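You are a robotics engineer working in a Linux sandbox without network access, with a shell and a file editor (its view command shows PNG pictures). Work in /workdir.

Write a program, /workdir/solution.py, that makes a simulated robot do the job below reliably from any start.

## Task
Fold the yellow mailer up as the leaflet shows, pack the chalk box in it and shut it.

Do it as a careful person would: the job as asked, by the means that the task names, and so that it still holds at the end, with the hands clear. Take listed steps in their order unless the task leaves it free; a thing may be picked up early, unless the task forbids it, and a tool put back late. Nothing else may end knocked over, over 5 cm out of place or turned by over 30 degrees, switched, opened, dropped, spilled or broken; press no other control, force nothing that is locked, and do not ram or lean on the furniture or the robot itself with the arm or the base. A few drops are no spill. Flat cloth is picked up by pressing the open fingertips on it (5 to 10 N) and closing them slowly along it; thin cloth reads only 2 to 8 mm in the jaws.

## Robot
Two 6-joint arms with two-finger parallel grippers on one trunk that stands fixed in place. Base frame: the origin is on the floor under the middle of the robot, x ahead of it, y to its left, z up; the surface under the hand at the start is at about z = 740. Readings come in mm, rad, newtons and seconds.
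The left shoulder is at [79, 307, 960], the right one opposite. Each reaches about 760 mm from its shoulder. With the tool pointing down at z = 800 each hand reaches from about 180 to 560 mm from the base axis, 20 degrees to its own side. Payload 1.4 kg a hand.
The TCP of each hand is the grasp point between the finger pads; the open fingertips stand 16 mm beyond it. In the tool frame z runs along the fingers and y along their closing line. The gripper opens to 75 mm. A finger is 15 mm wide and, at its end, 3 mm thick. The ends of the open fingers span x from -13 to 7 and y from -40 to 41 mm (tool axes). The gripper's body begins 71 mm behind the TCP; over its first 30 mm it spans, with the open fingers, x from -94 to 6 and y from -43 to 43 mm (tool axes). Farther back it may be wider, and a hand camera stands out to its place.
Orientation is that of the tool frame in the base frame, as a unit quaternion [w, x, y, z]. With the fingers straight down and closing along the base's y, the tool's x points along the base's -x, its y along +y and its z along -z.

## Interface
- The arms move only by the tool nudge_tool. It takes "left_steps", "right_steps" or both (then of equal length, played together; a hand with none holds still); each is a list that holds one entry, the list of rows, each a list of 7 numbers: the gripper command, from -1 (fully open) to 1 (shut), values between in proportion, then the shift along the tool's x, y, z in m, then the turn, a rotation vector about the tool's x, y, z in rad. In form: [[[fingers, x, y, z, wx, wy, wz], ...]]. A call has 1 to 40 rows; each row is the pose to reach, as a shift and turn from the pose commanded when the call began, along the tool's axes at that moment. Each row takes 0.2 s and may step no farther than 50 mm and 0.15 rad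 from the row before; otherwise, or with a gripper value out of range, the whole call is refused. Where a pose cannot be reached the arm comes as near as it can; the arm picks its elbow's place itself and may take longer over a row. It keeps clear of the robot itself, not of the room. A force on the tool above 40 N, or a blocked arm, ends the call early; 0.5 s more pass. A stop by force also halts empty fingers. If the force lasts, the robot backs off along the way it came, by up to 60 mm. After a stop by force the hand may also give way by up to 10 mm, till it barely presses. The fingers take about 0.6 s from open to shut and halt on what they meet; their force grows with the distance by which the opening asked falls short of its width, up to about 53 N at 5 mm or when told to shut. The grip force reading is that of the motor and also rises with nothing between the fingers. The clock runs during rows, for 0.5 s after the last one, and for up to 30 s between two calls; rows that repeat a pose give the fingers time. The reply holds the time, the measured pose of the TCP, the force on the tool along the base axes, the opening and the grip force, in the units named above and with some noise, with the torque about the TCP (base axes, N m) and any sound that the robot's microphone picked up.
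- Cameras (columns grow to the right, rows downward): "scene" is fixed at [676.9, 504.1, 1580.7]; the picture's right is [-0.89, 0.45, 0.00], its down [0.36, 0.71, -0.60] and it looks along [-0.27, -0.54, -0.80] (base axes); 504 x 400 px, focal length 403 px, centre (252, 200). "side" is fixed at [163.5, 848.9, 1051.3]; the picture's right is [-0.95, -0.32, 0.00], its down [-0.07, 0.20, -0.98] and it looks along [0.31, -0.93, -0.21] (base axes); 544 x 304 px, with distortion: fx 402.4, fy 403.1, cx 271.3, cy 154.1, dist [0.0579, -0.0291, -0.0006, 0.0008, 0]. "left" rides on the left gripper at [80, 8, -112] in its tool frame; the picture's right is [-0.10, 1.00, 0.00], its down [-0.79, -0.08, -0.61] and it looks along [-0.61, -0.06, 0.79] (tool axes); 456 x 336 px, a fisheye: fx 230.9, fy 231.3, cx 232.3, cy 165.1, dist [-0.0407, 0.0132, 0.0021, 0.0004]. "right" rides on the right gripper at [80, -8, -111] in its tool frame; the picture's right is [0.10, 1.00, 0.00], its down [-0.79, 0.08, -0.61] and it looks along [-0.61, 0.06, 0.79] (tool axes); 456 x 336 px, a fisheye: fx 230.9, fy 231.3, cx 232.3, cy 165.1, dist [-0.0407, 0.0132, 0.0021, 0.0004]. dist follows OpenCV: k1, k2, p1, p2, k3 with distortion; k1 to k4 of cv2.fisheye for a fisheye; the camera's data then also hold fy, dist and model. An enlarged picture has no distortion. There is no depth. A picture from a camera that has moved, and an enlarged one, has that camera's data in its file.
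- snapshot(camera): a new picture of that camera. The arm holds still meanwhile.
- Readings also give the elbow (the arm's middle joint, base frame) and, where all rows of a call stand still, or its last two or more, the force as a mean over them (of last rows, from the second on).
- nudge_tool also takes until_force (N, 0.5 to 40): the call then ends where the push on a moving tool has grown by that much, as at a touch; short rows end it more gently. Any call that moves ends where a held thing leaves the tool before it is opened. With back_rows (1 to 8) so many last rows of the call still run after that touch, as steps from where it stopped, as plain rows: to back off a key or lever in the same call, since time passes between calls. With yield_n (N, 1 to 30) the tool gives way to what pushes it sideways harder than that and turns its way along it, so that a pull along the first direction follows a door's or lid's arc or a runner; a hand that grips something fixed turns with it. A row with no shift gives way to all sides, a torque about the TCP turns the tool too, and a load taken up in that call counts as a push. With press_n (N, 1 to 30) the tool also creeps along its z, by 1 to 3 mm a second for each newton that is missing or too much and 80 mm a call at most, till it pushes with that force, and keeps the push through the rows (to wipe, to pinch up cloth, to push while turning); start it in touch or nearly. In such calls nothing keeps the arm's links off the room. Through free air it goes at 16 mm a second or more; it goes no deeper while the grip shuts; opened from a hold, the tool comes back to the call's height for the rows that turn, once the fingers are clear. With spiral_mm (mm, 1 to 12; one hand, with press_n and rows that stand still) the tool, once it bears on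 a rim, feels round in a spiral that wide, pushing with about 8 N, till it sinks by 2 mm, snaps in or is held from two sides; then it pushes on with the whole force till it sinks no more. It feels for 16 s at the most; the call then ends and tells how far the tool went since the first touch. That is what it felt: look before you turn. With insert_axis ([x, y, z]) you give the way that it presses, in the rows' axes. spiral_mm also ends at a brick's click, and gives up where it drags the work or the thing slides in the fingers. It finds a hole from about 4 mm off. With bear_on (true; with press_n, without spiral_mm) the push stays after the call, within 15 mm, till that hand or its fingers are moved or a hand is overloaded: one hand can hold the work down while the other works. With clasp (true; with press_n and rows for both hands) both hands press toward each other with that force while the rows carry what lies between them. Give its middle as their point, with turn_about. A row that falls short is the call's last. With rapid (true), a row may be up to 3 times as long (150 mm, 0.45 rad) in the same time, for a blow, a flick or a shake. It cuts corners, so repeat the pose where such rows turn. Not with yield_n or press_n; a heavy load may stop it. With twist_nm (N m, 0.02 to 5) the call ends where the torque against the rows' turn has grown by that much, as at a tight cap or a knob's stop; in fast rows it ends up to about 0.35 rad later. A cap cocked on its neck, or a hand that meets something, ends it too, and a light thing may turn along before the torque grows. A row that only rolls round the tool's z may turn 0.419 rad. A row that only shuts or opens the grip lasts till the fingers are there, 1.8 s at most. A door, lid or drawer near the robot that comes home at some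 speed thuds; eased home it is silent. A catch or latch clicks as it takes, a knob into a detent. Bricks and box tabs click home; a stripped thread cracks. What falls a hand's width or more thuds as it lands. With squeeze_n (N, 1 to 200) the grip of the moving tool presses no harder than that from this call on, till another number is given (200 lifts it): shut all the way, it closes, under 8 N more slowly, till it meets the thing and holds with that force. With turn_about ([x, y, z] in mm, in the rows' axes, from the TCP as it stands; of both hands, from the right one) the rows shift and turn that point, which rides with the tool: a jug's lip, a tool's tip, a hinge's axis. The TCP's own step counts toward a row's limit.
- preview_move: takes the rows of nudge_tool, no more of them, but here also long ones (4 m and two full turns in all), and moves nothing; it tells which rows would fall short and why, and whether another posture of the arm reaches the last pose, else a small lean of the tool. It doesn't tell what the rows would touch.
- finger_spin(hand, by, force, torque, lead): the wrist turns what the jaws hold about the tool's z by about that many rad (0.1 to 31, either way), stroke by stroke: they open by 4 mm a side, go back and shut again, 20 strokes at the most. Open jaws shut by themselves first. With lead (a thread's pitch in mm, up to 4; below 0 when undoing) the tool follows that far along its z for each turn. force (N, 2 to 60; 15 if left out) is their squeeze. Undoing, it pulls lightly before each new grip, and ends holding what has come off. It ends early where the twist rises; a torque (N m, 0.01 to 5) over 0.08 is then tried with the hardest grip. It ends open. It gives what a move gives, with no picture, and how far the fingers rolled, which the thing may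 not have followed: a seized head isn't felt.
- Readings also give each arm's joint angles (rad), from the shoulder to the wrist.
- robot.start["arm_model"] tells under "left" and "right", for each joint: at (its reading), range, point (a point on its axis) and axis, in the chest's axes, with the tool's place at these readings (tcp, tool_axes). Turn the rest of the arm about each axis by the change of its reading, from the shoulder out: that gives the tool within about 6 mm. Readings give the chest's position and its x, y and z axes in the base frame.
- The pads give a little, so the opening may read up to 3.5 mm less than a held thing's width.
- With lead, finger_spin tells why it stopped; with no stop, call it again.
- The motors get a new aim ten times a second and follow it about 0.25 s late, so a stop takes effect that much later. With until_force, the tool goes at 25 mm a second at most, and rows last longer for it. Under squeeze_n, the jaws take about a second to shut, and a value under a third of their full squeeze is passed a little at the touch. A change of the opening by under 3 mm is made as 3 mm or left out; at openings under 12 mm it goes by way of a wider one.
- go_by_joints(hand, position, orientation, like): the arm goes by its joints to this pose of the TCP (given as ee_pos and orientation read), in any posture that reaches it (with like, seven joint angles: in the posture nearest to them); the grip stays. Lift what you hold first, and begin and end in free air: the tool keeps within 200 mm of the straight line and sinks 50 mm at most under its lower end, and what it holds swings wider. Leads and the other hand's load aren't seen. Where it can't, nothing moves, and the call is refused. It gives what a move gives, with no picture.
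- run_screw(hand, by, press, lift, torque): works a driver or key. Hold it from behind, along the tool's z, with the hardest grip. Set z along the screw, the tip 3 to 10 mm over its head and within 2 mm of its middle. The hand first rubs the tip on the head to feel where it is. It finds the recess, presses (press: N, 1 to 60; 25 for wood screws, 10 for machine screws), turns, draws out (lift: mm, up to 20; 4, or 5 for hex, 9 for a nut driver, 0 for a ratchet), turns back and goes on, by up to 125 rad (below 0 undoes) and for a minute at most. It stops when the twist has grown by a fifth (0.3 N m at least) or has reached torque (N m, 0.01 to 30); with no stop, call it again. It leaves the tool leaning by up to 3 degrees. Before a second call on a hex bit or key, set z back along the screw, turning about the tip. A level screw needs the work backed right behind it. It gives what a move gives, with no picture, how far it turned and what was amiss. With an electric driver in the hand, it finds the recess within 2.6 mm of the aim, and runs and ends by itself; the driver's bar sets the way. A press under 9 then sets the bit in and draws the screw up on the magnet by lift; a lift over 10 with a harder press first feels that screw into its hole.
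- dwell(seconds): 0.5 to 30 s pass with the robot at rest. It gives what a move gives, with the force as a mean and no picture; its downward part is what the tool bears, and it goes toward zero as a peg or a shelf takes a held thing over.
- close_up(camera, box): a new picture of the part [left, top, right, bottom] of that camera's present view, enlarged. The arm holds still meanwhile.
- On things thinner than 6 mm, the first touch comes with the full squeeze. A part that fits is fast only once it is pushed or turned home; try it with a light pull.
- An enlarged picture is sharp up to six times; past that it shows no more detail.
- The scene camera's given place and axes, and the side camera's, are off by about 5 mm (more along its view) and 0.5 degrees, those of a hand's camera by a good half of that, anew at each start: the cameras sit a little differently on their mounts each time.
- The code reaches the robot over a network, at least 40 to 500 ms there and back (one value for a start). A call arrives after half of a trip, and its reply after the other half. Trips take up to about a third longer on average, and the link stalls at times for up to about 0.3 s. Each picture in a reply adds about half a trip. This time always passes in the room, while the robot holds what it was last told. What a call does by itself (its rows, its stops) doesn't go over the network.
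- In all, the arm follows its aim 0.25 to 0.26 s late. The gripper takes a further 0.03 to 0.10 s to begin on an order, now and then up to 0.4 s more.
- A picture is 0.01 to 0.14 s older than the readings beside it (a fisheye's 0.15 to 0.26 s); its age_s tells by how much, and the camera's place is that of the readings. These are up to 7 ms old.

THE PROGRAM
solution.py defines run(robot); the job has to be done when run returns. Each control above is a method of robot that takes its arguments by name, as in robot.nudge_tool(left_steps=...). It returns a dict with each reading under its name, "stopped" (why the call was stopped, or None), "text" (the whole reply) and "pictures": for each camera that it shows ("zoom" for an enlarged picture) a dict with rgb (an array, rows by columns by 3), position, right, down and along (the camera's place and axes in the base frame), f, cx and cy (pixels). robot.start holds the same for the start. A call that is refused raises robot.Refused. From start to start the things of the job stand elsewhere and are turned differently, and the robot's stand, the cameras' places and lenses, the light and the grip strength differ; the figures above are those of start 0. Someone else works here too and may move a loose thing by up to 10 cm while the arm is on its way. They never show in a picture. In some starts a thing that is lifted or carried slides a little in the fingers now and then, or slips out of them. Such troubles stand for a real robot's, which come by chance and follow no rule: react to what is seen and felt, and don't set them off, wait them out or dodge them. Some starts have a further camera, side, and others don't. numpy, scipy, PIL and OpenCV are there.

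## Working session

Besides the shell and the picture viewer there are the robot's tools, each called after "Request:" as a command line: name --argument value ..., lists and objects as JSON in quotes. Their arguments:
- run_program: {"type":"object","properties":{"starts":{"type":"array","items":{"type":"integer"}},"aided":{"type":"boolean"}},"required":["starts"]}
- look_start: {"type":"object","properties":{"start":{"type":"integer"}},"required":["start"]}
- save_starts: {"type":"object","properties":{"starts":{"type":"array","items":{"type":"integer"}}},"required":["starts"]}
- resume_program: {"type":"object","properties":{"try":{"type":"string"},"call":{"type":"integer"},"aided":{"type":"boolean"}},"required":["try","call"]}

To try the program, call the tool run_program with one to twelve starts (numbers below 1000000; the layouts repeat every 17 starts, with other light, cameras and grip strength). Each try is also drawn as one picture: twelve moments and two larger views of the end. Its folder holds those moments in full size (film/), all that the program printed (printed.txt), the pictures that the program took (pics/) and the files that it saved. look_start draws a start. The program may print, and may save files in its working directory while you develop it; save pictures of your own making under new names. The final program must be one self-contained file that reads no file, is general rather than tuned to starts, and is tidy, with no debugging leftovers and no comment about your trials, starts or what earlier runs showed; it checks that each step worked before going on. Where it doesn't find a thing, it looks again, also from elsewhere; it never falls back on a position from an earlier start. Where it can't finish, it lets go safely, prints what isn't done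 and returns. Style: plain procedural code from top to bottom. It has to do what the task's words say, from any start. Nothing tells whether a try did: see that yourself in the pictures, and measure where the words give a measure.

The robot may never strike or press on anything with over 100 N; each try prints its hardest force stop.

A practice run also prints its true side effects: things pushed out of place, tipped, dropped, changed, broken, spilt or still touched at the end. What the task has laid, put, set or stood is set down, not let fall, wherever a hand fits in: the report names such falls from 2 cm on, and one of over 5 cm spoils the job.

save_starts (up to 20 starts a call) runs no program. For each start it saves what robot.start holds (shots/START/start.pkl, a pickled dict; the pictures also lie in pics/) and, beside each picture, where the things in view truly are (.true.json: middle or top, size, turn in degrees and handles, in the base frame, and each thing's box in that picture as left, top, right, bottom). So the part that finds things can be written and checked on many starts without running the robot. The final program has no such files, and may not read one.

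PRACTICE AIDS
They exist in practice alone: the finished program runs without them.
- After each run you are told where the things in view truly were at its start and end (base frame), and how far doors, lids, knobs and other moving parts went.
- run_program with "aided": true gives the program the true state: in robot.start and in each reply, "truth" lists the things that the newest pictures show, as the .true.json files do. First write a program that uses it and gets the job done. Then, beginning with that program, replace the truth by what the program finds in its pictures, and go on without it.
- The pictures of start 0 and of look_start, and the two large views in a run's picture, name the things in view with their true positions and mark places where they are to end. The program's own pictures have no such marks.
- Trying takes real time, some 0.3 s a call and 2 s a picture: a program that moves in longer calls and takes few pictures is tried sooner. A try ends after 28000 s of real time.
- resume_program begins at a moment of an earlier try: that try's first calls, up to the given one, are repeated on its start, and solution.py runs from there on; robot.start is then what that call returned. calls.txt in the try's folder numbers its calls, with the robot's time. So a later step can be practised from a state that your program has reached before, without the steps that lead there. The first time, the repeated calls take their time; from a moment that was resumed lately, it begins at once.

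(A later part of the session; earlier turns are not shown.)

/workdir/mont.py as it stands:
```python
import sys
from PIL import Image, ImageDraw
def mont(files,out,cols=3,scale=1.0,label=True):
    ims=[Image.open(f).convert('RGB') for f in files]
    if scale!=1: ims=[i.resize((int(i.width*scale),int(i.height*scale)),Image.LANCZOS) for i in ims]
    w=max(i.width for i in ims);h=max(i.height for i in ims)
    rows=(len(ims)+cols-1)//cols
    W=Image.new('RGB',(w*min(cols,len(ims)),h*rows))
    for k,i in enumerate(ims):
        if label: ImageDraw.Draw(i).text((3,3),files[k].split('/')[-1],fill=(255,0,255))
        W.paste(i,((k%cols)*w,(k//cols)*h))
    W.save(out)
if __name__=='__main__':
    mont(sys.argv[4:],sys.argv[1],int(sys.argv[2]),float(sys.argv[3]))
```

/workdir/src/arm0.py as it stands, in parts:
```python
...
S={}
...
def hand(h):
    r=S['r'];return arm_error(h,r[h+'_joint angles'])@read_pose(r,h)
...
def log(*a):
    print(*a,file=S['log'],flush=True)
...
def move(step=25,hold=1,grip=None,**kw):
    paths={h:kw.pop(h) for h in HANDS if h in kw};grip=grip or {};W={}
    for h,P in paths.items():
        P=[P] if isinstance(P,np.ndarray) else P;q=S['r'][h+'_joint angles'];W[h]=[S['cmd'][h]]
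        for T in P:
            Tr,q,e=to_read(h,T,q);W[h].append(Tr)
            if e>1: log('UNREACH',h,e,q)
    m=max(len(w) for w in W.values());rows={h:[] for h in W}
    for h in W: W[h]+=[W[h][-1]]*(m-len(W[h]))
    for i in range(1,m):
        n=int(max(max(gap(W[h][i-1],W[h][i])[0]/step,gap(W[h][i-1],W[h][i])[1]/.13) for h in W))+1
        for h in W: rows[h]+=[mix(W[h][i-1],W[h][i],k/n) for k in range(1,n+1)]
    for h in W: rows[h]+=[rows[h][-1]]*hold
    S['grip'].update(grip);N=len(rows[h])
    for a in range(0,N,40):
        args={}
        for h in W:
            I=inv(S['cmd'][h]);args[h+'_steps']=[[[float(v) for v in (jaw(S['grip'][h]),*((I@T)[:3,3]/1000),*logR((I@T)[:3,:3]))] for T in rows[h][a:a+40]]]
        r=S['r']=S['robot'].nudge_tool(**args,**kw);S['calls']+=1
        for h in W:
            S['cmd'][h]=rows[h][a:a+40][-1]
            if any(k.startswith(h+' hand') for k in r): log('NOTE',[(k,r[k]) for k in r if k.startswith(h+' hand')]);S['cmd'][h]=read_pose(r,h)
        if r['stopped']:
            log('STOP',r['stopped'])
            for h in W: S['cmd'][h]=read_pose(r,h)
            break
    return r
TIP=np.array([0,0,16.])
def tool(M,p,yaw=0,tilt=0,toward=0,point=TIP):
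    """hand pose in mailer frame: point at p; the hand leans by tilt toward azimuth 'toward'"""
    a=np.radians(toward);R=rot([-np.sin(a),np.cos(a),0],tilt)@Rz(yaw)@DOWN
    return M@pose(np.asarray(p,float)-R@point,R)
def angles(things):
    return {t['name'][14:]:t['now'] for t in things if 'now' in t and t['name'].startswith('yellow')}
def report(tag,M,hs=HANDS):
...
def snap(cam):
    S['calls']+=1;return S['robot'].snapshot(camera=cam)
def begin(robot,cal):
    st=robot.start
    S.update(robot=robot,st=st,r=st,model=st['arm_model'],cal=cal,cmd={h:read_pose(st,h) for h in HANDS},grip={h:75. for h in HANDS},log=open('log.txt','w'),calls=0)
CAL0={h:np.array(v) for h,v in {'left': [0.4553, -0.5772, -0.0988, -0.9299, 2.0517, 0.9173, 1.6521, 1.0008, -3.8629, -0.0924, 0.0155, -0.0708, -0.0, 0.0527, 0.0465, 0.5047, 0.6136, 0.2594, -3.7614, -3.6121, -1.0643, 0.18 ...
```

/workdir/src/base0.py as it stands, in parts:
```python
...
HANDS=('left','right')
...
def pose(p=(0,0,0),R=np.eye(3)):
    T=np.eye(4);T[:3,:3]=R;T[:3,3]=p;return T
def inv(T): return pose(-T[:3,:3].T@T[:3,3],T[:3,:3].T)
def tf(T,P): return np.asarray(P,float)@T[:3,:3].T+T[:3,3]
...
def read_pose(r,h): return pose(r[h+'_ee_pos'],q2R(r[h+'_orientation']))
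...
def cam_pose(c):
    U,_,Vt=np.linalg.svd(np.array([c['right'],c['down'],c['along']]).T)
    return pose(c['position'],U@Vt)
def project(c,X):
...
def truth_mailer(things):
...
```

```bash
cd /workdir; d=$(ls -d runs/* | tail -1); cat $d/log.txt; python3 mont.py pics/m1.png 4 .8 $(ls $d/pics/*.png | grep -v /000)
```

```text
1 above | L tip[ 0.1 41.2 60.3] lag[ 0.2 -1.3 -0.6] F[-1.1  0.9  0.2] | R tip[  -0.8 -215.4   50.5] lag[ 0.8  0.7 -0.5] F[-1.9 -0.4  0.1] |  | M[ 0.2 -0.3  1. ] y-73.0 t0
2 z8 | L tip[ 1.2 39.5 10.4] lag[-1.3  0.2 -2.5] F[0.2 0.9 1.8] | R tip[   1.6 -213.6    8.2] lag[-2.   1.1 -1.8] F[-0.9  0.2  0.8] |  | M[ 0.2 -0.3  1. ] y-73.0 t0
3 z4 | L tip[ 1.3 39.6  5.7] lag[-1.2  0.1 -1.7] F[-0.7  0.8  1.8] | R tip[   1.8 -213.8    5.4] lag[-2.2  1.1 -3. ] F[-0.4  0.1  1.3] |  | M[ 0.2 -0.3  1. ] y-73.0 t0
4 z2 | L tip[ 0.6 40.1  3.9] lag[-0.5 -0.2 -1.9] F[-0.6  1.1  1.6] | R tip[   1.7 -213.6    5. ] lag[-2.2  1.  -4.6] F[-1.5  0.3  2.2] |  | M[ 0.2 -0.3  1. ] y-73.0 t0
5 z0 | L tip[ 0.9 40.3  3.6] lag[-0.7 -0.4 -3.6] F[-1.1  1.7  3. ] | R tip[   1.9 -213.5    4.8] lag[-2.3  0.9 -6.5] F[-0.3 -0.2  2.3] |  | M[ 0.2 -0.3  1. ] y-73.0 t0
6 z-2 | L tip[ 0.5 39.9  3.4] lag[-0.5 -0.  -5.4] F[-1.1  2.   4. ] | R tip[   1.8 -213.1    4.3] lag[-2.1  0.6 -6.4] F[ 0.1 -0.3  2.4] |  | M[ 0.2 -0.3  1. ] y-73.0 t0
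7 z-4 | L tip[ 0.6 39.5  3.4] lag[-0.7  0.3 -7.4] F[-1.1  2.3  4.5] | R tip[   1.7 -213.1    4.1] lag[-2.   0.6 -6.2] F[-0.1 -0.3  2. ] |  | M[ 0.2 -0.3  1. ] y-73.0 t0
8 z-7 | L tip[ 0.4 38.9  3.1] lag[ -0.9   0.8 -10.1] F[-1.   3.1  6.9] | R tip[   1.7 -213.1    4. ] lag[-2.   0.6 -6.1] F[-0.  -0.4  1.9] |  | M[-0.1 -1.3  1. ] y-73.0 t0
11 v-206 z-2 | L tip[ 0.5 38.9  3.1] lag[ -1.    0.8 -10.1] F[-1.   2.8  6.2] | R tip[   1.4 -207.4    0.1] lag[-1.8  0.9 -2.2] F[ 0.5 -1.   1. ] |  | M[-0.1 -1.3  1. ] y-73.0 t0
12 v-202 z-2 | L tip[ 0.5 38.9  3.1] lag[ -1.    0.8 -10.1] F[-1.3  2.9  5.7] | R tip[   1.9 -206.1    0. ] lag[-3.1  3.4 -2. ] F[ 3.3 -3.2  0.3] |  | M[-0.1 -1.3  1. ] y-73.0 t0
13 v-198 z-2 | L tip[ 0.5 38.8  3.1] lag[ -1.    0.9 -10.1] F[-1.5  3.1  6.2] | R tip[   1.9 -202.7   -0.1] lag[-3.2  3.9 -2. ] F[ 1.3 -2.4  1. ] |  | M[-0.1 -1.3  1. ] y-73.0 t0
14 v-197 z2 | L tip[ 0.5 38.8  3.1] lag[ -1.    0.9 -10.1] F[-1.  3.  6.] | R tip[   1.8 -202.6    0.3] lag[-3.3  4.8  1.7] F[ 2.3 -3.1 -1.2] |  | M[-0.1 -1.3  1. ] y-73.0 t0
15 v-196 z6 | L tip[ 0.5 38.8  3.1] lag[ -1.    0.9 -10.1] F[-1.   2.8  6.1] | R tip[  -0.9 -198.6    3.2] lag[0.1 2.6 2.8] F[ 0.5 -0.8 -1.4] |  | M[-0.1 -1.3  1. ] y-73.0 t0
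16 v-195 z12 | L tip[ 0.4 38.7  3.1] lag[ -1.    1.  -10.1] F[-1.1  2.6  6.1] | R tip[  -0.6 -197.5    8.8] lag[-0.2  2.4  3.2] F[ 2.  -1.2 -1.1] |  | M[-0.1 -1.3  1. ] y-73.0 t0
17 v-190 z20 | L tip[ 0.5 38.6  3.1] lag[ -1.1   1.  -10.1] F[-0.8  2.5  5.8] | R tip[   0.1 -192.    17.1] lag[-0.7  1.6  2.9] F[ 2.8 -1.8 -1.1] |  | M[-0.1 -1.3  1. ] y-73.0 t0
20 off | L tip[ 0.5 38.5  3.1] lag[ -1.1   1.1 -10.1] F[-1.2  2.8  6.2] | R tip[   0.8 -230.1   21.9] lag[-0.8 -0.1 -1.9] F[-2.5  1.1  1. ] |  | M[-0.1 -1.3  1. ] y-73.0 t0
21 up | L tip[-0.7 40.6 58.5] lag[ 0.7 -0.3  1.5] F[-0.2  0.2 -0.8] | R tip[  -0.9 -229.4   77.3] lag[ 1.  -0.3  2.8] F[ 0.5  0.4 -1.1] |  | M[-0.1 -1.3  1. ] y-73.0 t0
```

View /workdir/pics/m1.png

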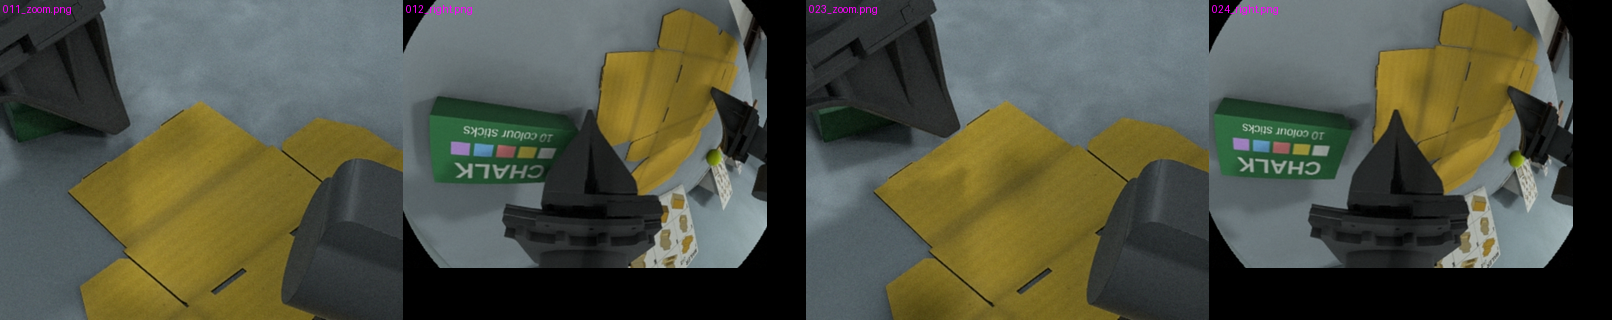

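```bash
cd /workdir && cat > src/e2.py <<'E'
def run(robot):
    begin(robot,CAL0);M=truth_mailer(robot.start['truth'])
    R=lambda p:tool(M,p,yaw=0,tilt=25,toward=-90)
    move(right=R([0,-40,60]),grip=dict(right=0))
    move(right=R([0,-40,5]));move(right=R([0,-40,-22]),step=10);report('hold',M)
    snap('left')
    for tilt,op in ((10,75),(25,75),(45,75),(5,0)):
        pt=np.array([0,op/2 if op else -2.5,16])
        L=lambda p:tool(M,p,yaw=0,tilt=tilt,toward=90,point=pt)
        def rep(t):
            report(t,M,('left',));log('      finger',tf(inv(M)@hand('left'),pt))
        move(left=L([0,212,50]),grip=dict(left=op),hold=3)
        move(left=[L([0,212,5]),L([0,212,-4])],step=10)
        move(left=L([0,192,-4]),step=3);rep('push %d'%tilt)
        move(left=L([0,192,6]),step=2);rep('lift')
        move(left=L([0,190,16]),step=2);rep('lift')
        snap('left')
        move(left=L([0,225,16]));rep('off')
        if max(angles(S['r']['truth']).values())>3: break
    move(left=L([0,225,80]),right=R([0,-40,60]));report('up',M)
E
cat src/base0.py src/model0.py src/arm0.py src/e2.py > solution.py
```

```text
(no output)
```

Request:
run_program --starts '[0]' --aided true

```text
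start 0: the program ran to its end; ended at 57 s after 33 calls; force stops 1, the hardest at 40 N; side effects: none; picture: runs/007_start0/film.png
truly, at the start (base frame, mm): yellow mailer middle [360.0, -37.0, 741.0], turned -73.0 degrees; chalk box middle [449.0, -312.0, 752.0], turned -96.0 degrees; yellow mailer inside top [363.0, -36.0, 742.0], turned -73.0 degrees; yellow mailer right front ear middle [318.0, -173.0, 741.0], turned to -0.0 degrees (shut 90.0, open 0.0); bed knob middle [284.0, 565.0, 753.0], turned 90.0 degrees; yellow mailer right inner wall middle [413.0, -207.0, 741.0], turned to 0.0 degrees (shut 90.0, open 0.0); yellow mailer right wall top middle [404.0, -180.0, 741.0], turned to 0.0 degrees (shut 90.0, open 0.0); yellow mailer right outer wall middle [396.0, -153.0, 741.0], turned to 0.0 degrees (shut 90.0, open 0.0); bed knob middle [324.0, 615.0, 753.0], turned 90.0 degrees; yellow mailer front wall middle [282.0, -61.0, 741.0], turned to 0.0 degrees (shut 90.0, open 0.0); tennis ball middle [537.0, 387.0, 773.0], turned 82.0 degrees; yellow mailer right back ear middle [471.0, -125.0, 741.0], turned to 0.0 degrees (shut 90.0, open 0.0); crown board middle [474.0, 575.0, 744.0], turned -89.0 degrees; shelf divider middle [314.0, 690.0, 767.0], turned -85.0 degrees; yellow mailer back wall middle [438.0, -12.0, 741.0], turned to -0.0 degrees (shut 90.0, open 0.0); yellow mailer left inner wall middle [307.0, 133.0, 741.0], turned to 0.0 degrees (shut 90.0, open 0.0)
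truly, at the end (base frame, mm): yellow mailer middle [361.0, -41.0, 741.0], turned -72.0 degrees; chalk box middle [449.0, -312.0, 752.0], turned -96.0 degrees; yellow mailer inside top [365.0, -40.0, 742.0], turned -72.0 degrees; yellow mailer left inner wall middle [306.0, 128.0, 741.0], turned to -0.0 degrees (shut 90.0, open 0.0); yellow mailer right outer wall middle [399.0, -157.0, 741.0], turned to 0.0 degrees (shut 90.0, open 0.0); yellow mailer left wall top middle [314.0, 102.0, 741.0], turned to -0.0 degrees (shut 90.0, open 0.0); yellow mailer front wall middle [284.0, -66.0, 741.0], turned to 0.0 degrees (shut 90.0, open 0.0); yellow mailer back wall middle [439.0, -15.0, 741.0], turned to -0.0 degrees (shut 90.0, open 0.0); yellow mailer right wall top middle [408.0, -184.0, 741.0], turned to -0.0 degrees (shut 90.0, open 0.0); yellow mailer right front ear middle [322.0, -178.0, 741.0], turned to 0.0 degrees (shut 90.0, open 0.0); yellow mailer right back ear middle [474.0, -128.0, 741.0], turned to 0.0 degrees (shut 90.0, open 0.0); yellow mailer left outer wall middle [323.0, 75.0, 741.0], turned to 0.0 degrees (shut 90.0, open 0.0); yellow mailer right inner wall middle [417.0, -210.0, 741.0], turned to -0.0 degrees (shut 90.0, open 0.0); yellow mailer left back ear middle [401.0, 96.0, 741.0], turned to 0.0 degrees (shut 90.0, open 0.0); yellow mailer left front ear middle [248.0, 46.0, 741.0], turned to -0.0 degrees (shut 90.0, open 0.0); yellow mailer lid middle [516.0, 10.0, 741.0], turned to 0.0 degrees (shut 90.0, open 0.0)
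truly, parts that move: yellow mailer right front ear turns from 90 (shut) to 0 (open) degrees: -0 at the start, -0 to -0 on the way, 0 at the end; yellow mailer right inner wall turns from 90 (shut) to 0 (open) degrees: 0 at the start, 0 to 0 on the way, -0 at the end; yellow mailer right wall top turns from 90 (shut) to 0 (open) degrees: 0 at the start, 0 to 0 on the way, -0 at the end; yellow mailer right outer wall turns from 90 (shut) to 0 (open) degrees: 0 at the start, 0 to 0 on the way, 0 at the end; yellow mailer front wall turns from 90 (shut) to 0 (open) degrees: 0 at the start, 0 to 0 on the way, 0 at the end; yellow mailer right back ear turns from 90 (shut) to 0 (open) degrees: 0 at the start, 0 to 0 on the way, 0 at the end; yellow mailer back wall turns from 90 (shut) to 0 (open) degrees: -0 at the start, -0 to -0 on the way, -0 at the end; yellow mailer left inner wall turns from 90 (shut) to 0 (open) degrees: 0 at the start, 0 to 0 on the way, -0 at the end
```

```bash
cd /workdir; d=$(ls -d runs/* | tail -1); cat $d/log.txt; python3 mont.py pics/m1.png 4 .8 $(ls $d/pics/*.png | grep -v /000)
```

```text
3 hold | L tip[ 70.1 440.6 195.8] lag[0. 0. 0.] F[-0.4 -0.2 -0.1] | R tip[  1.5 -40.2  -0.8] lag[ -1.8   0.2 -21.3] F[-3.3 -2.8  9.3] |  | M[ 0.2 -0.3  1. ] y-73.0 t0
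7 push 10 | L tip[  0.4 173.    4.9] lag[  4.8 -16.2  -2.4] F[0.6 4.7 6.9] |  | M[0.5 0.6 1. ] y-73.0 t0
      finger [  0.6 210.3   0.7]
8 lift | L tip[ -1.3 163.5   8.2] lag[ 3.7 -7.2  4.3] F[0.5 0.  0.1] |  | M[0.5 0.6 1. ] y-73.0 t0
      finger [ -1.2 200.6   2.7]
9 lift | L tip[ -0.1 156.7  19. ] lag[ 1.2 -3.2  3.5] F[ 0.2 -0.2 -1.2] |  | M[0.5 0.6 1. ] y-73.0 t0
      finger [ -0.1 193.7  12.9]
11 off | L tip[  0.2 188.6  21.2] lag[-0.1 -0.5  1.4] F[ 3.5 -3.3 -2.5] |  | M[0.5 0.6 1. ] y-73.0 t0
      finger [  0.2 225.6  14.9]
14 push 25 | L tip[ -0.2 175.4  15.3] lag[  5.2 -15.5  -3.7] F[ 0.7  8.6 11.9] |  | M[0.5 0.6 1. ] y-73.0 t0
      finger [ -0.8 210.3   1.4]
15 lift | L tip[ -0.5 161.6  20.5] lag[ 1.6 -3.   1.3] F[0.4 0.9 0.6] |  | M[0.5 0.6 1. ] y-73.0 t0
      finger [ -0.4 195.8   5.2]
16 lift | L tip[  0.2 159.   28.5] lag[ 0.9 -2.7  3.3] F[-0.   0.3 -0.9] |  | M[0.5 0.6 1. ] y-73.0 t0
      finger [  0.2 193.2  13.1]
18 off | L tip[  0.9 191.3  30.1] lag[-0.7 -0.4  1.8] F[ 1.8 -1.1 -1.4] |  | M[0.5 0.6 1. ] y-73.0 t0
      finger [  1.  225.5  14.6]
21 push 45 | L tip[  2.7 182.8  28.2] lag[  2.5 -16.7  -6.2] F[-0.1 21.6 21.1] |  | M[0.5 0.6 1. ] y-73.0 t0
      finger [ -0.4 209.7   2.3]
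STOP stopped in row 3 (left hand): the force on the tool passed its limit at 40 N (the readings are from after the stop); the commanded pose is now the measured one
22 lift | L tip[  1.4 183.3  28.7] lag[0. 0. 0.] F[0.8 1.4 0.2] |  | M[0.5 0.6 1. ] y-73.0 t0
      finger [ -1.7 210.5   3.1]
23 lift | L tip[ -0.5 162.   40.9] lag[0.1 1.4 1.6] F[-0.5  0.3 -1.3] |  | M[0.5 0.6 1. ] y-73.0 t0
      finger [ -0.2 188.4  14.3]
25 off | L tip[  0.1 196.6  41.4] lag[-0.6  1.7  1.2] F[-1.1  0.3 -1.5] |  | M[0.5 0.6 1. ] y-73.0 t0
      finger [  0.5 223.   14.8]
28 push 5 | L tip[  1.2 211.3   0.7] lag[  3.8 -15.4  -4.8] F[1.2 5.9 7.3] |  | M[0.5 0.6 1. ] y-73.0 t0
      finger [  1.2 208.8   0.7]
29 lift | L tip[ -0.3 197.3   3.8] lag[ 1.3 -2.4  2.1] F[ 1.8 -0.7 -1.3] |  | M[ 0.  -4.5  1. ] y-72.0 t0
      finger [ -0.4 194.8   4. ]
30 lift | L tip[  0.9 193.5  12.9] lag[-0.4 -1.2  3. ] F[ 0.4  0.4 -0.6] |  | M[ 0.  -4.5  1. ] y-72.0 t0
      finger [  0.9 191.   13.1]
32 off | L tip[  0.6 226.7  14.6] lag[-0.7  0.6  1.3] F[ 2.5 -3.3 -1.5] |  | M[ 0.  -4.5  1. ] y-72.0 t0
      finger [  0.6 224.2  14.8]
33 up | L tip[  0.  227.8  77.7] lag[ 0.2 -0.2  2.2] F[-0.8  0.2 -1.5] | R tip[  1.  -40.3  78.2] lag[ -1.4   0.5 -18.1] F[-0.4  0.2 -1.1] |  | M[ 0.  -4.5  1. ] y-72.0 t0
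```

```bash
cd /workdir
python3 - <<'E'
a=open('/workdir/src/arm0.py').read()
a=a.replace("for h in W: S['cmd'][h]=read_pose(r,h)\n            break","for h in HANDS: S['cmd'][h]=read_pose(r,h)\n            break")
a+='''
def hzoom(h,pt,rad=30):
    c=S['st']['pictures'][h];X=inv(read_pose(S['st'],h))@cam_pose(c);uv,_=project(c,tf(inv(X),np.array(pt,float)));S['calls']+=1
    return S['robot'].close_up(camera=h,box=[int(uv[0]-rad*1.36),int(uv[1]-rad),int(uv[0]+rad*1.36),int(uv[1]+rad)])
def settle(h,T,pt=TIP,w=(1,1,1),tol=.6,n=3):
    off=np.zeros(3)
    for _ in range(n):
        e=(tf(T,pt)-tf(hand(h),pt))*w
        if np.linalg.norm(e)<tol: break
        off+=e;move(**{h:pose(off)@T})
    return off
'''
open('/workdir/src/arm0.py','w').write(a)
E
cat > src/e2.py <<'E'
def run(robot):
    begin(robot,CAL0);M=truth_mailer(robot.start['truth'])
    R=lambda p:tool(M,p,yaw=0,tilt=25,toward=-90)
    move(right=R([0,-40,60]),grip=dict(right=0))
    move(right=R([0,-40,5]));move(right=R([0,-40,-28]),step=10);report('hold',M)
    snap('left')
    for tilt,op in ((5,75),(20,75),(40,75)):
        pt=np.array([0,op/2 if op else -2.5,16])
        L=lambda p:tool(M,p,yaw=0,tilt=tilt,toward=90,point=pt)
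        def rep(t):
            report(t,M,('left',));log('      finger',tf(inv(M)@hand('left'),pt))
        move(left=L([0,203.5,25]),grip=dict(left=op),hold=3)
        move(left=L([0,203.5,8]),step=10);o=pose(settle('left',L([0,203.5,8]),pt,(1,1,0)))
        move(left=o@L([0,203.5,-3]),step=5);rep('landed %d'%tilt);hzoom('left',pt)
        move(left=o@L([0,191,-1]),step=3);rep('push')
        for z in (1,3,5,8,12):
            move(left=o@L([0,191,z]),step=1);rep('lift')
            if z in (1,5): hzoom('left',pt)
        move(left=L([0,225,16]));rep('off')
        if max(angles(S['r']['truth']).values())>3: break
    move(left=L([0,225,80]),right=R([0,-40,60]));report('up',M)
E
cat src/base0.py src/model0.py src/arm0.py src/e2.py > solution.py
```

```text
(no output)
```

Request:
run_program --starts '[0]' --aided true

```text
start 0: the program ran to its end; ended at 59 s after 45 calls; force stops 0; side effects: none; picture: runs/008_start0/film.png
truly, at the start (base frame, mm): yellow mailer middle [360.0, -37.0, 741.0], turned -73.0 degrees; chalk box middle [449.0, -312.0, 752.0], turned -96.0 degrees; yellow mailer inside top [363.0, -36.0, 742.0], turned -73.0 degrees; yellow mailer right front ear middle [318.0, -173.0, 741.0], turned to -0.0 degrees (shut 90.0, open 0.0); bed knob middle [284.0, 565.0, 753.0], turned 90.0 degrees; yellow mailer right inner wall middle [413.0, -207.0, 741.0], turned to 0.0 degrees (shut 90.0, open 0.0); yellow mailer right wall top middle [404.0, -180.0, 741.0], turned to 0.0 degrees (shut 90.0, open 0.0); yellow mailer right outer wall middle [396.0, -153.0, 741.0], turned to 0.0 degrees (shut 90.0, open 0.0); bed knob middle [324.0, 615.0, 753.0], turned 90.0 degrees; yellow mailer front wall middle [282.0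, -61.0, 741.0], turned to 0.0 degrees (shut 90.0, open 0.0); tennis ball middle [537.0, 387.0, 773.0], turned 82.0 degrees; yellow mailer right back ear middle [471.0, -125.0, 741.0], turned to 0.0 degrees (shut 90.0, open 0.0); crown board middle [474.0, 575.0, 744.0], turned -89.0 degrees; shelf divider middle [314.0, 690.0, 767.0], turned -85.0 degrees; yellow mailer back wall middle [438.0, -12.0, 741.0], turned to -0.0 degrees (shut 90.0, open 0.0); yellow mailer left inner wall middle [307.0, 133.0, 741.0], turned to 0.0 degrees (shut 90.0, open 0.0)
truly, at the end (base frame, mm): yellow mailer middle [360.0, -36.0, 741.0], turned -73.0 degrees; chalk box middle [449.0, -312.0, 752.0], turned -96.0 degrees; yellow mailer inside top [363.0, -35.0, 742.0], turned -73.0 degrees; yellow mailer right outer wall middle [396.0, -152.0, 741.0], turned to 0.0 degrees (shut 90.0, open 0.0); yellow mailer left inner wall middle [306.0, 134.0, 742.0], turned to 1.2 degrees (shut 90.0, open 0.0); yellow mailer front wall middle [282.0, -60.0, 741.0], turned to 0.0 degrees (shut 90.0, open 0.0); yellow mailer back wall middle [438.0, -11.0, 741.0], turned to 0.0 degrees (shut 90.0, open 0.0); yellow mailer right wall top middle [404.0, -179.0, 741.0], turned to -0.0 degrees (shut 90.0, open 0.0); yellow mailer left wall top middle [315.0, 108.0, 741.0], turned to 1.1 degrees (shut 90.0, open 0.0); yellow mailer right front ear middle [318.0, -172.0, 741.0], turned to 0.0 degrees (shut 90.0, open 0.0); yellow mailer right back ear middle [471.0, -124.0, 741.0], turned to 0.0 degrees (shut 90.0, open 0.0); yellow mailer left outer wall middle [323.0, 81.0, 741.0], turned to 0.2 degrees (shut 90.0, open 0.0); yellow mailer right inner wall middle [413.0, -206.0, 741.0], turned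 to -0.0 degrees (shut 90.0, open 0.0); yellow mailer left front ear middle [248.0, 53.0, 741.0], turned to -0.0 degrees (shut 90.0, open 0.0); yellow mailer left back ear middle [401.0, 101.0, 741.0], turned to 0.0 degrees (shut 90.0, open 0.0); yellow mailer lid middle [515.0, 13.0, 741.0], turned to -0.0 degrees (shut 90.0, open 0.0)
truly, parts that move: yellow mailer right front ear turns from 90 (shut) to 0 (open) degrees: -0 at the start, -0 to -0 on the way, 0 at the end; yellow mailer right inner wall turns from 90 (shut) to 0 (open) degrees: 0 at the start, 0 to 0 on the way, -0 at the end; yellow mailer right wall top turns from 90 (shut) to 0 (open) degrees: 0 at the start, 0 to 0 on the way, -0 at the end; yellow mailer right outer wall turns from 90 (shut) to 0 (open) degrees: 0 at the start, 0 to 0 on the way, 0 at the end; yellow mailer front wall turns from 90 (shut) to 0 (open) degrees: 0 at the start, 0 to 0 on the way, 0 at the end; yellow mailer right back ear turns from 90 (shut) to 0 (open) degrees: 0 at the start, 0 to 0 on the way, 0 at the end; yellow mailer back wall turns from 90 (shut) to 0 (open) degrees: -0 at the start, -0 to -0 on the way, 0 at the end; yellow mailer left inner wall turns from 90 (shut) to 0 (open) degrees: 0 at the start, 0 to 1.8 on the way, 1.2 at the end
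```

```bash
cd /workdir; d=$(ls -d runs/* | tail -1); cat $d/log.txt; python3 mont.py pics/m1.png 3 .9 $(ls $d/pics/*zoom.png | grep -v /000)
```

```text
3 hold | L tip[ 70.1 440.6 195.8] lag[0. 0. 0.] F[ 0.3 -0.8  1.1] | R tip[  1.5 -40.1  -1.2] lag[ -2.1   0.2 -26.8] F[-4.4 -3.7 13.5] |  | M[ 0.2 -0.3  1. ] y-73.0 t0
8 landed 5 | L tip[  0.3 166.2   3.9] lag[-0.7 -0.7 -3.6] F[0.3 0.4 3.6] |  | M[ 0.2 -0.3  1. ] y-73.0 t0
      finger [  0.5 203.6   0.6]
10 push | L tip[ -1.  162.9   3. ] lag[ 3.2 -8.6 -0.7] F[0.1 3.4 0.4] |  | M[0.5 0.6 1. ] y-73.0 t0
      finger [ -0.8 200.3   0.9]
11 lift | L tip[ -1.  162.9   3.1] lag[ 3.2 -8.6  1.2] F[0.6 3.  0.3] |  | M[0.5 0.6 1. ] y-73.0 t0
      finger [ -0.8 200.3   1. ]
13 lift | L tip[ -1.  162.9   3.3] lag[ 3.2 -8.6  3. ] F[ 0.6  2.9 -0.3] |  | M[0.5 0.6 1. ] y-73.0 t0
      finger [ -0.8 200.3   1.2]
14 lift | L tip[ -0.8 163.1   3.5] lag[ 3.2 -8.8  4.8] F[ 0.6  2.4 -1.8] |  | M[0.5 0.6 1. ] y-73.0 t0
      finger [ -0.7 200.5   1.4]
16 lift | L tip[ -0.9 163.    6.1] lag[ 3.3 -8.7  5.2] F[ 1.4  2.8 -2.1] | low=2 | M[0.5 0.6 1. ] y-73.0 t0
      finger [ -0.8 200.5   4.1]
17 lift | L tip[ -1.6 162.8  11.2] lag[ 3.8 -8.3  4.1] F[-0.1  1.5 -2. ] | liw=1 low=3 lwt=1 | M[0.5 0.6 1. ] y-73.0 t0
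      finger [ -1.4 200.3   9.3]
18 off | L tip[ -0.8 189.   17.3] lag[ 1.2 -1.   2. ] F[ 2.5 -3.  -2.1] | liw=1 lwt=1 | M[0.5 0.6 1. ] y-73.0 t0
      finger [ -0.9 226.4  14.2]
21 landed 20 | L tip[  1.  167.7  14.4] lag[-1.2  0.2 -4.6] F[-1.8  1.   5.3] | liw=1 lwt=1 | M[0.5 0.6 1. ] y-73.0 t0
      finger [  1.1 202.9   1.6]
23 push | L tip[  0.2 165.9  13.3] lag[ 2.7 -9.2 -1.6] F[-0.4  3.7  4.8] | liw=1 lwt=1 | M[0.5 0.6 1. ] y-73.0 t0
      finger [  0.  201.5   1.5]
24 lift | L tip[  0.2 165.9  13.4] lag[ 2.7 -9.2  0.3] F[1.1 3.4 3.7] | liw=1 lwt=1 | M[0.5 0.6 1. ] y-73.0 t0
      finger [ -0.  201.5   1.6]
26 lift | L tip[ -0.3 165.1  13.6] lag[ 3.1 -8.3  2.1] F[1.2 2.2 0.9] | liw=1 lwt=1 | M[0.5 0.6 1. ] y-73.0 t0
      finger [ -0.4 200.7   1.8]
27 lift | L tip[ -0.3 165.   13.7] lag[ 3.  -8.2  4. ] F[ 0.8  2.3 -1.3] | liw=1 lwt=1 | M[0.5 0.6 1. ] y-73.0 t0
      finger [ -0.4 200.6   1.9]
29 lift | L tip[ -0.3 164.9  15.5] lag[ 3.1 -8.1  5.2] F[ 0.6  2.  -1.1] | liw=1 low=1 lwt=1 | M[0.5 0.6 1. ] y-73.0 t0
      finger [ -0.5 200.5   3.7]
30 lift | L tip[ -0.7 164.6  19.3] lag[ 3.3 -7.7  5.4] F[ 0.3  1.2 -1.5] | liw=1 low=3 lwt=1 | M[0.5 0.6 1. ] y-73.0 t0
      finger [ -0.8 200.3   7.6]
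31 off | L tip[ -0.2 190.1  26.5] lag[ 0.3 -0.2  2.3] F[ 1.3 -1.1 -1.1] | liw=1 lwt=1 | M[0.5 0.6 1. ] y-73.0 t0
      finger [ -0.2 225.5  14. ]
34 landed 40 | L tip[ -0.4 175.2  26.4] lag[ 0.4 -0.3 -5.3] F[-0.5  2.4  7.3] | liw=1 lwt=1 | M[0.5 0.6 1. ] y-73.0 t0
      finger [ -0.6 203.7   2.1]
36 push | L tip[  0.  173.   25.6] lag[ 3.  -9.7 -2.9] F[-0.7  7.8 10.1] | liw=1 lwt=1 | M[0.5 0.6 1. ] y-73.0 t0
      finger [ -1.4 202.3   2.3]
37 lift | L tip[ -0.1 172.9  25.7] lag[ 3.  -9.6 -1. ] F[0.3 8.1 9.5] | liw=1 lwt=1 | M[0.5 0.6 1. ] y-73.0 t0
      finger [ -1.5 202.3   2.5]
39 lift | L tip[ -0.1 169.4  25.8] lag[ 2.1 -6.3  1. ] F[-0.6  2.1  2.5] | liw=1 low=2 lwt=1 | M[0.5 0.6 1. ] y-73.0 t0
      finger [ -0.7 198.8   2.5]
40 lift | L tip[  0.3 167.8  26.1] lag[ 1.4 -4.9  2.8] F[-0.4  1.3  1.2] | liw=1 low=3 lwt=2 | M[0.5 0.6 1. ] y-73.0 t0
      finger [ -0.1 197.2   2.7]
42 lift | L tip[ -0.3 167.5  27.1] lag[ 1.8 -4.4  4.8] F[-0.4  0.8 -0.5] | liw=1 low=4 lwt=2 | M[0.5 0.6 1. ] y-73.0 t0
      finger [ -0.5 196.8   3.7]
43 lift | L tip[ -0.3 167.2  31. ] lag[ 1.8 -4.2  4.9] F[ 0.2  1.  -1.8] | liw=2 low=5 lwt=2 | M[0.5 0.6 1. ] y-73.0 t0
      finger [ -0.4 196.5   7.5]
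44 off | L tip[ -0.1 196.7  39. ] lag[ 0.2 -0.3  1.2] F[ 1.2 -0.7 -1.9] | liw=1 lwt=1 | M[0.5 0.6 1. ] y-73.0 t0
      finger [  0.  225.5  15. ]
45 up | L tip[ -1.5 197.7 101.8] lag[ 1.8 -0.9  2.3] F[ 0.6 -0.7 -1.9] | R tip[ -0.6 -40.2  58.7] lag[0.5 0.5 1.4] F[-1.1 -0.8 -0.3] | liw=1 lwt=1 | M[0.5 0.6 1. ] y-73.0 t0
```

View /workdir/pics/m1.png

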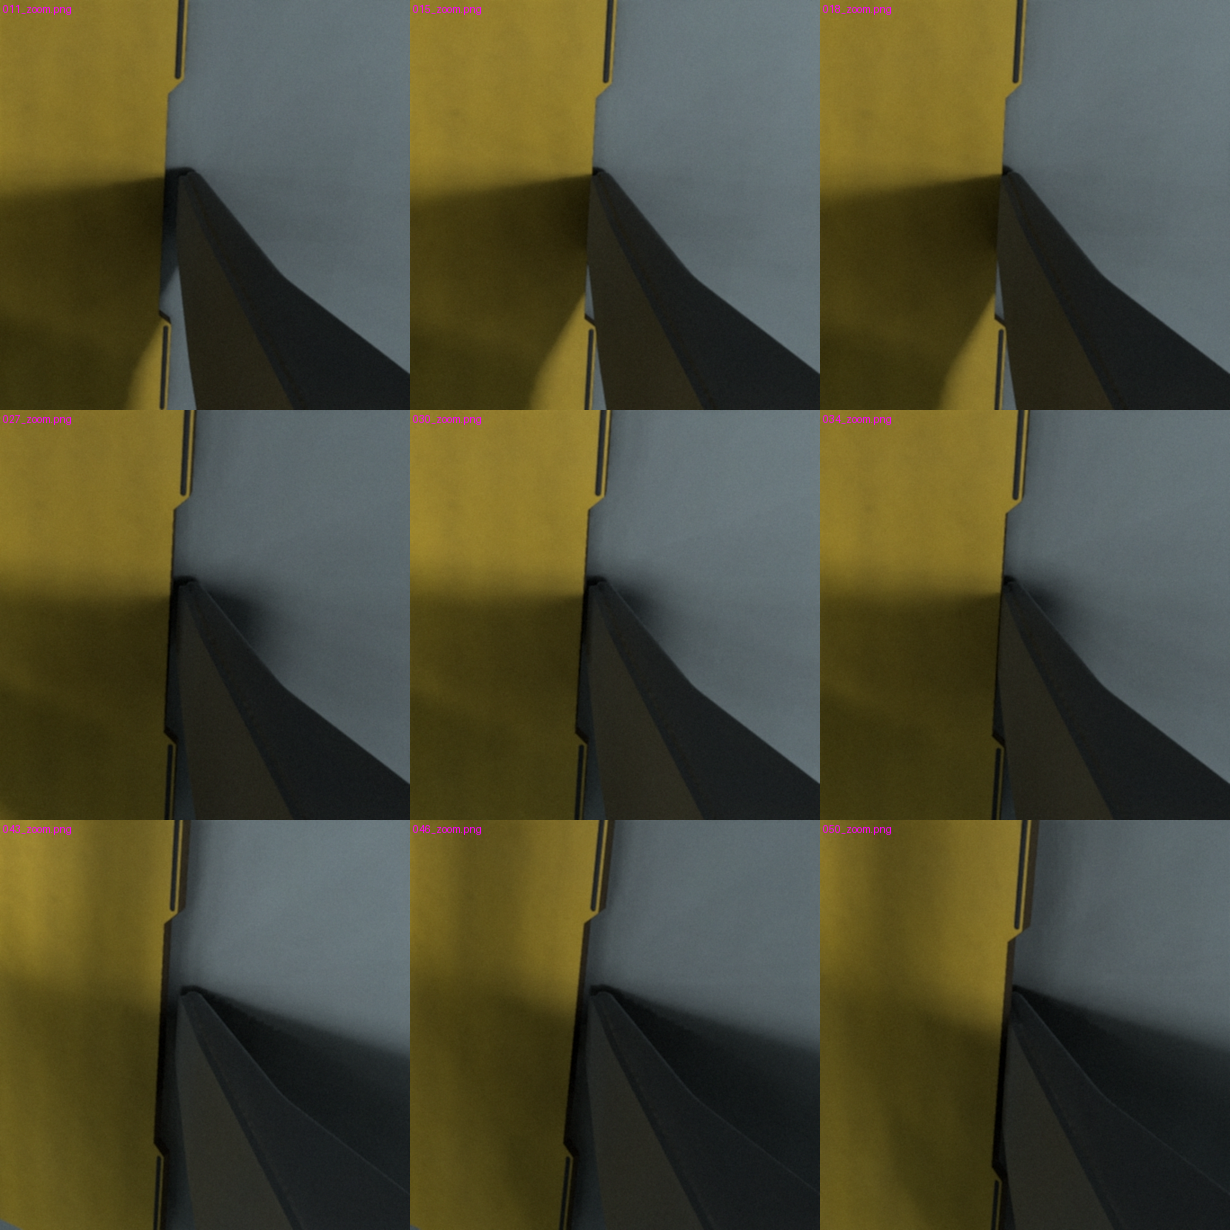

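```bash
cd /workdir
cat > src/e2.py <<'E'
def run(robot):
    begin(robot,CAL0);M=truth_mailer(robot.start['truth'])
    R=lambda p:tool(M,p,yaw=0,tilt=25,toward=-90)
    move(right=R([15,-70,60]),grip=dict(right=0))
    move(right=R([15,-70,5]));move(right=R([15,-70,-28]),step=10);report('hold',M)
    pt=np.array([0,-37.5,16])
    L=lambda p:tool(M,p,yaw=-90,tilt=10,toward=180,point=pt)
    def rep(t):
        report(t,M,('left',));log('      finger',tf(inv(M)@hand('left'),pt))
    arc=lambda a,r:L([-56-r*np.cos(np.radians(a)),60,.8+r*np.sin(np.radians(a))])
    move(left=L([-109.5,60,120]),grip=dict(left=75))
    move(left=L([-109.5,60,8]),step=20);o=pose(settle('left',L([-109.5,60,8]),pt,(1,1,0)))
    move(left=o@L([-109.5,60,-3]),step=5);rep('landed');snap('left')
    move(left=o@L([-97,60,-1]),step=3);rep('push')
    a0=0
    for a1 in (30,60,90,110,130,150):
        move(left=[arc(a,42) for a in np.arange(a0+6,a1+1,6)]+[arc(a1,42)],step=5);rep('arc %d'%a1)
        if a1>30:
            S['robot'].dwell(seconds=1.)
            move(left=[arc(a,42) for a in np.arange(a1-10,max(a1-80,10),-10)],step=8);rep('back')
            S['r']=S['robot'].dwell(seconds=5.);rep('5s')
            a0=max(a1-80,10)
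        else: a0=a1
    S['r']=S['robot'].dwell(seconds=30.);rep('30s')
    snap('left')
E
cat src/base0.py src/model0.py src/arm0.py src/e2.py > solution.py
```

```text
(no output)
```

Request:
run_program --starts '[0]' --aided true

```text
start 0: the program ran to its end; ended at 115 s after 31 calls; force stops 0; side effects: present is still touched; picture: runs/009_start0/film.png
truly, at the start (base frame, mm): yellow mailer middle [360.0, -37.0, 741.0], turned -73.0 degrees; chalk box middle [449.0, -312.0, 752.0], turned -96.0 degrees; yellow mailer inside top [363.0, -36.0, 742.0], turned -73.0 degrees; yellow mailer right front ear middle [318.0, -173.0, 741.0], turned to -0.0 degrees (shut 90.0, open 0.0); bed knob middle [284.0, 565.0, 753.0], turned 90.0 degrees; yellow mailer right inner wall middle [413.0, -207.0, 741.0], turned to 0.0 degrees (shut 90.0, open 0.0); yellow mailer right wall top middle [404.0, -180.0, 741.0], turned to 0.0 degrees (shut 90.0, open 0.0); yellow mailer right outer wall middle [396.0, -153.0, 741.0], turned to 0.0 degrees (shut 90.0, open 0.0); bed knob middle [324.0, 615.0, 753.0], turned 90.0 degrees; yellow mailer front wall middle [282.0, -61.0, 741.0], turned to 0.0 degrees (shut 90.0, open 0.0); tennis ball middle [537.0, 387.0, 773.0], turned 82.0 degrees; yellow mailer right back ear middle [471.0, -125.0, 741.0], turned to 0.0 degrees (shut 90.0, open 0.0); crown board middle [474.0, 575.0, 744.0], turned -89.0 degrees; shelf divider middle [314.0, 690.0, 767.0], turned -85.0 degrees; yellow mailer back wall middle [438.0, -12.0, 741.0], turned to -0.0 degrees (shut 90.0, open 0.0); yellow mailer left inner wall middle [307.0, 133.0, 741.0], turned to 0.0 degrees (shut 90.0, open 0.0)
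truly, at the end (base frame, mm): yellow mailer middle [361.0, -33.0, 741.0], turned -73.0 degrees; chalk box middle [449.0, -312.0, 752.0], turned -96.0 degrees; yellow mailer inside top [365.0, -32.0, 742.0], turned -73.0 degrees; yellow mailer right outer wall middle [396.0, -150.0, 741.0], turned to 0.0 degrees (shut 90.0, open 0.0); yellow mailer right wall top middle [404.0, -177.0, 741.0], turned to -0.0 degrees (shut 90.0, open 0.0); yellow mailer right back ear middle [472.0, -123.0, 741.0], turned to 0.0 degrees (shut 90.0, open 0.0); yellow mailer left outer wall middle [326.0, 83.0, 741.0], turned to 0.1 degrees (shut 90.0, open 0.0); yellow mailer left front ear middle [250.0, 56.0, 741.0], turned to -0.0 degrees (shut 90.0, open 0.0); yellow mailer front wall middle [283.0, -57.0, 741.0], turned to 0.0 degrees (shut 90.0, open 0.0); yellow mailer right inner wall middle [412.0, -204.0, 741.0], turned to -0.0 degrees (shut 90.0, open 0.0); yellow mailer right front ear middle [318.0, -169.0, 741.0], turned to 0.0 degrees (shut 90.0, open 0.0); yellow mailer back wall middle [440.0, -10.0, 741.0], turned to 0.0 degrees (shut 90.0, open 0.0); yellow mailer left wall top middle [318.0, 111.0, 741.0], turned to -0.0 degrees (shut 90.0, open 0.0); yellow mailer left inner wall middle [310.0, 137.0, 741.0], turned to -0.0 degrees (shut 90.0, open 0.0); yellow mailer left back ear middle [404.0, 102.0, 741.0], turned to -0.0 degrees (shut 90.0, open 0.0); yellow mailer right lid wing middle [550.0, -88.0, 741.0], turned to 0.0 degrees (shut 90.0, open 0.0)
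truly, parts that move: yellow mailer right front ear turns from 90 (shut) to 0 (open) degrees: -0 at the start, -0 to -0 on the way, 0 at the end; yellow mailer right inner wall turns from 90 (shut) to 0 (open) degrees: 0 at the start, 0 to 0 on the way, -0 at the end; yellow mailer right wall top turns from 90 (shut) to 0 (open) degrees: 0 at the start, 0 to 0 on the way, -0 at the end; yellow mailer right outer wall turns from 90 (shut) to 0 (open) degrees: 0 at the start, 0 to 0 on the way, 0 at the end; yellow mailer front wall turns from 90 (shut) to 0 (open) degrees: 0 at the start, 0 to 0.1 on the way, 0 at the end; yellow mailer right back ear turns from 90 (shut) to 0 (open) degrees: 0 at the start, 0 to 0 on the way, 0 at the end; yellow mailer back wall turns from 90 (shut) to 0 (open) degrees: -0 at the start, -0 to -0 on the way, 0 at the end; yellow mailer left inner wall turns from 90 (shut) to 0 (open) degrees: 0 at the start, 0 to 0 on the way, -0 at the end
```

```bash
cd /workdir; d=$(ls -d runs/* | tail -1); cat $d/log.txt | cut -c1-150
```

```text
3 hold | L tip[ 70.1 440.6 195.8] lag[0. 0. 0.] F[-0.4 -0.2 -0.1] | R tip[ 15.9 -70.2  -1.1] lag[ -1.4   0.5 -26.9] F[-6.1 -2.8 11.1] |  | M[ 0.2 -0.3
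6 landed | L tip[-72.5  59.9   6.7] lag[-0.1 -0.  -3.2] F[0.  0.7 4.5] |  | M[ 0.2 -0.3  1. ] y-73.0 t0
      finger [-109.5   59.9    0.2]
8 push | L tip[-67.2  61.5   6.7] lag[ 7.   0.6 -1.4] F[-1.5  0.3  0.7] |  | M[1.5 0.3 1. ] y-73.0 t0
      finger [-104.2   61.6    0.9]
9 arc 30 | L tip[-59.   61.5  24.1] lag[ 3.7 -0.4  4. ] F[-1.  -0.6 -0.2] |  | M[1.8 1.3 1. ] y-73.0 t0
      finger [-96.   61.5  18.2]
10 arc 60 | L tip[-43.4  61.   40. ] lag[3.3 0.1 3.5] F[-0.3  1.1 -1.1] |  | M[1.8 1.3 1. ] y-73.0 t0
      finger [-80.4  61.   34.1]
11 back | L tip[-58.7  59.1  22.9] lag[-0.2  0.8 -1.3] F[ 0.4 -0.1  1. ] |  | M[1.8 1.3 1. ] y-73.0 t0
      finger [-95.7  59.1  16.7]
11 5s | L tip[-58.8  59.2  22.8] lag[-0.1  0.7 -1.2] F[ 0.2 -0.   0.5] |  | M[1.8 1.3 1. ] y-73.0 t0
      finger [-95.8  59.3  16.7]
12 arc 90 | L tip[-21.2  59.1  50.1] lag[ 1.7  1.4 -0.8] F[-0.3  1.6  0.3] |  | M[1.8 1.3 1. ] y-73.0 t0
      finger [-58.2  59.1  43.8]
13 back | L tip[-59.4  59.2  23.7] lag[ 0.5  0.9 -2.1] F[0.4 0.2 0.8] |  | M[1.8 1.3 1. ] y-73.0 t0
      finger [-96.4  59.2  17.5]
13 5s | L tip[-59.5  59.3  23.6] lag[ 0.6  0.8 -2. ] F[ 0.3 -0.1  0.7] |  | M[1.8 1.3 1. ] y-73.0 t0
      finger [-96.5  59.3  17.4]
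14 arc 110 | L tip[-6.6 60.2 47.8] lag[ 1.8  0.3 -1.1] F[-1.2  1.5  0.3] |  | M[1.8 1.3 1. ] y-73.0 t0
      finger [-43.5  60.2  41.5]
15 back | L tip[-52.   59.6  35. ] lag[ 0.5  0.6 -0.7] F[-0.2  0.2 -0.6] |  | M[1.8 1.3 1. ] y-73.0 t0
      finger [-89.   59.6  28.8]
15 5s | L tip[-51.9  59.8  35. ] lag[ 0.5  0.4 -0.7] F[ 0.5 -0.4  0.2] |  | M[1.8 1.3 1. ] y-73.0 t0
      finger [-88.9  59.8  28.8]
16 arc 130 | L tip[ 6.4 60.2 40.5] lag[ 1.5  0.4 -1. ] F[-2.2  1.5  0.6] |  | M[2.1 2.2 1. ] y-73.0 t0
      finger [-30.6  60.2  34.1]
17 back | L tip[-40.5  60.5  41.6] lag[ 0.5 -0.3  2. ] F[ 0.8 -0.6  0. ] |  | M[2.1 2.2 1. ] y-73.0 t0
      finger [-77.5  60.5  35.5]
17 5s | L tip[-40.6  60.5  41.6] lag[ 0.6 -0.3  2. ] F[ 0.7 -1.3 -0.4] |  | M[2.1 2.2 1. ] y-73.0 t0
      finger [-77.6  60.6  35.5]
18 arc 150 | L tip[15.8 60.8 29.6] lag[ 1.6 -0.2 -1.3] F[-0.7  2.   0.9] |  | M[2.1 2.2 1. ] y-73.0 t0
      finger [-21.1  60.8  23.2]
19 back | L tip[-26.8  61.2  46.5] lag[ 0.6 -0.9  2.1] F[ 1.7 -4.7 -0.6] |  | M[2.1 2.2 1. ] y-73.0 t0
      finger [-63.8  61.2  40.3]
19 5s | L tip[-26.7  61.3  46.3] lag[ 0.6 -1.1  2.3] F[ 1.  -1.6 -0.5] |  | M[2.1 2.2 1. ] y-73.0 t0
      finger [-63.7  61.4  40. ]
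19 30s | L tip[-27.   61.4  46.6] lag[ 0.9 -1.1  2. ] F[ 0.7 -1.2 -0.4] |  | M[2.4 3.2 1. ] y-73.0 t0
      finger [-64.   61.5  40.4]
```

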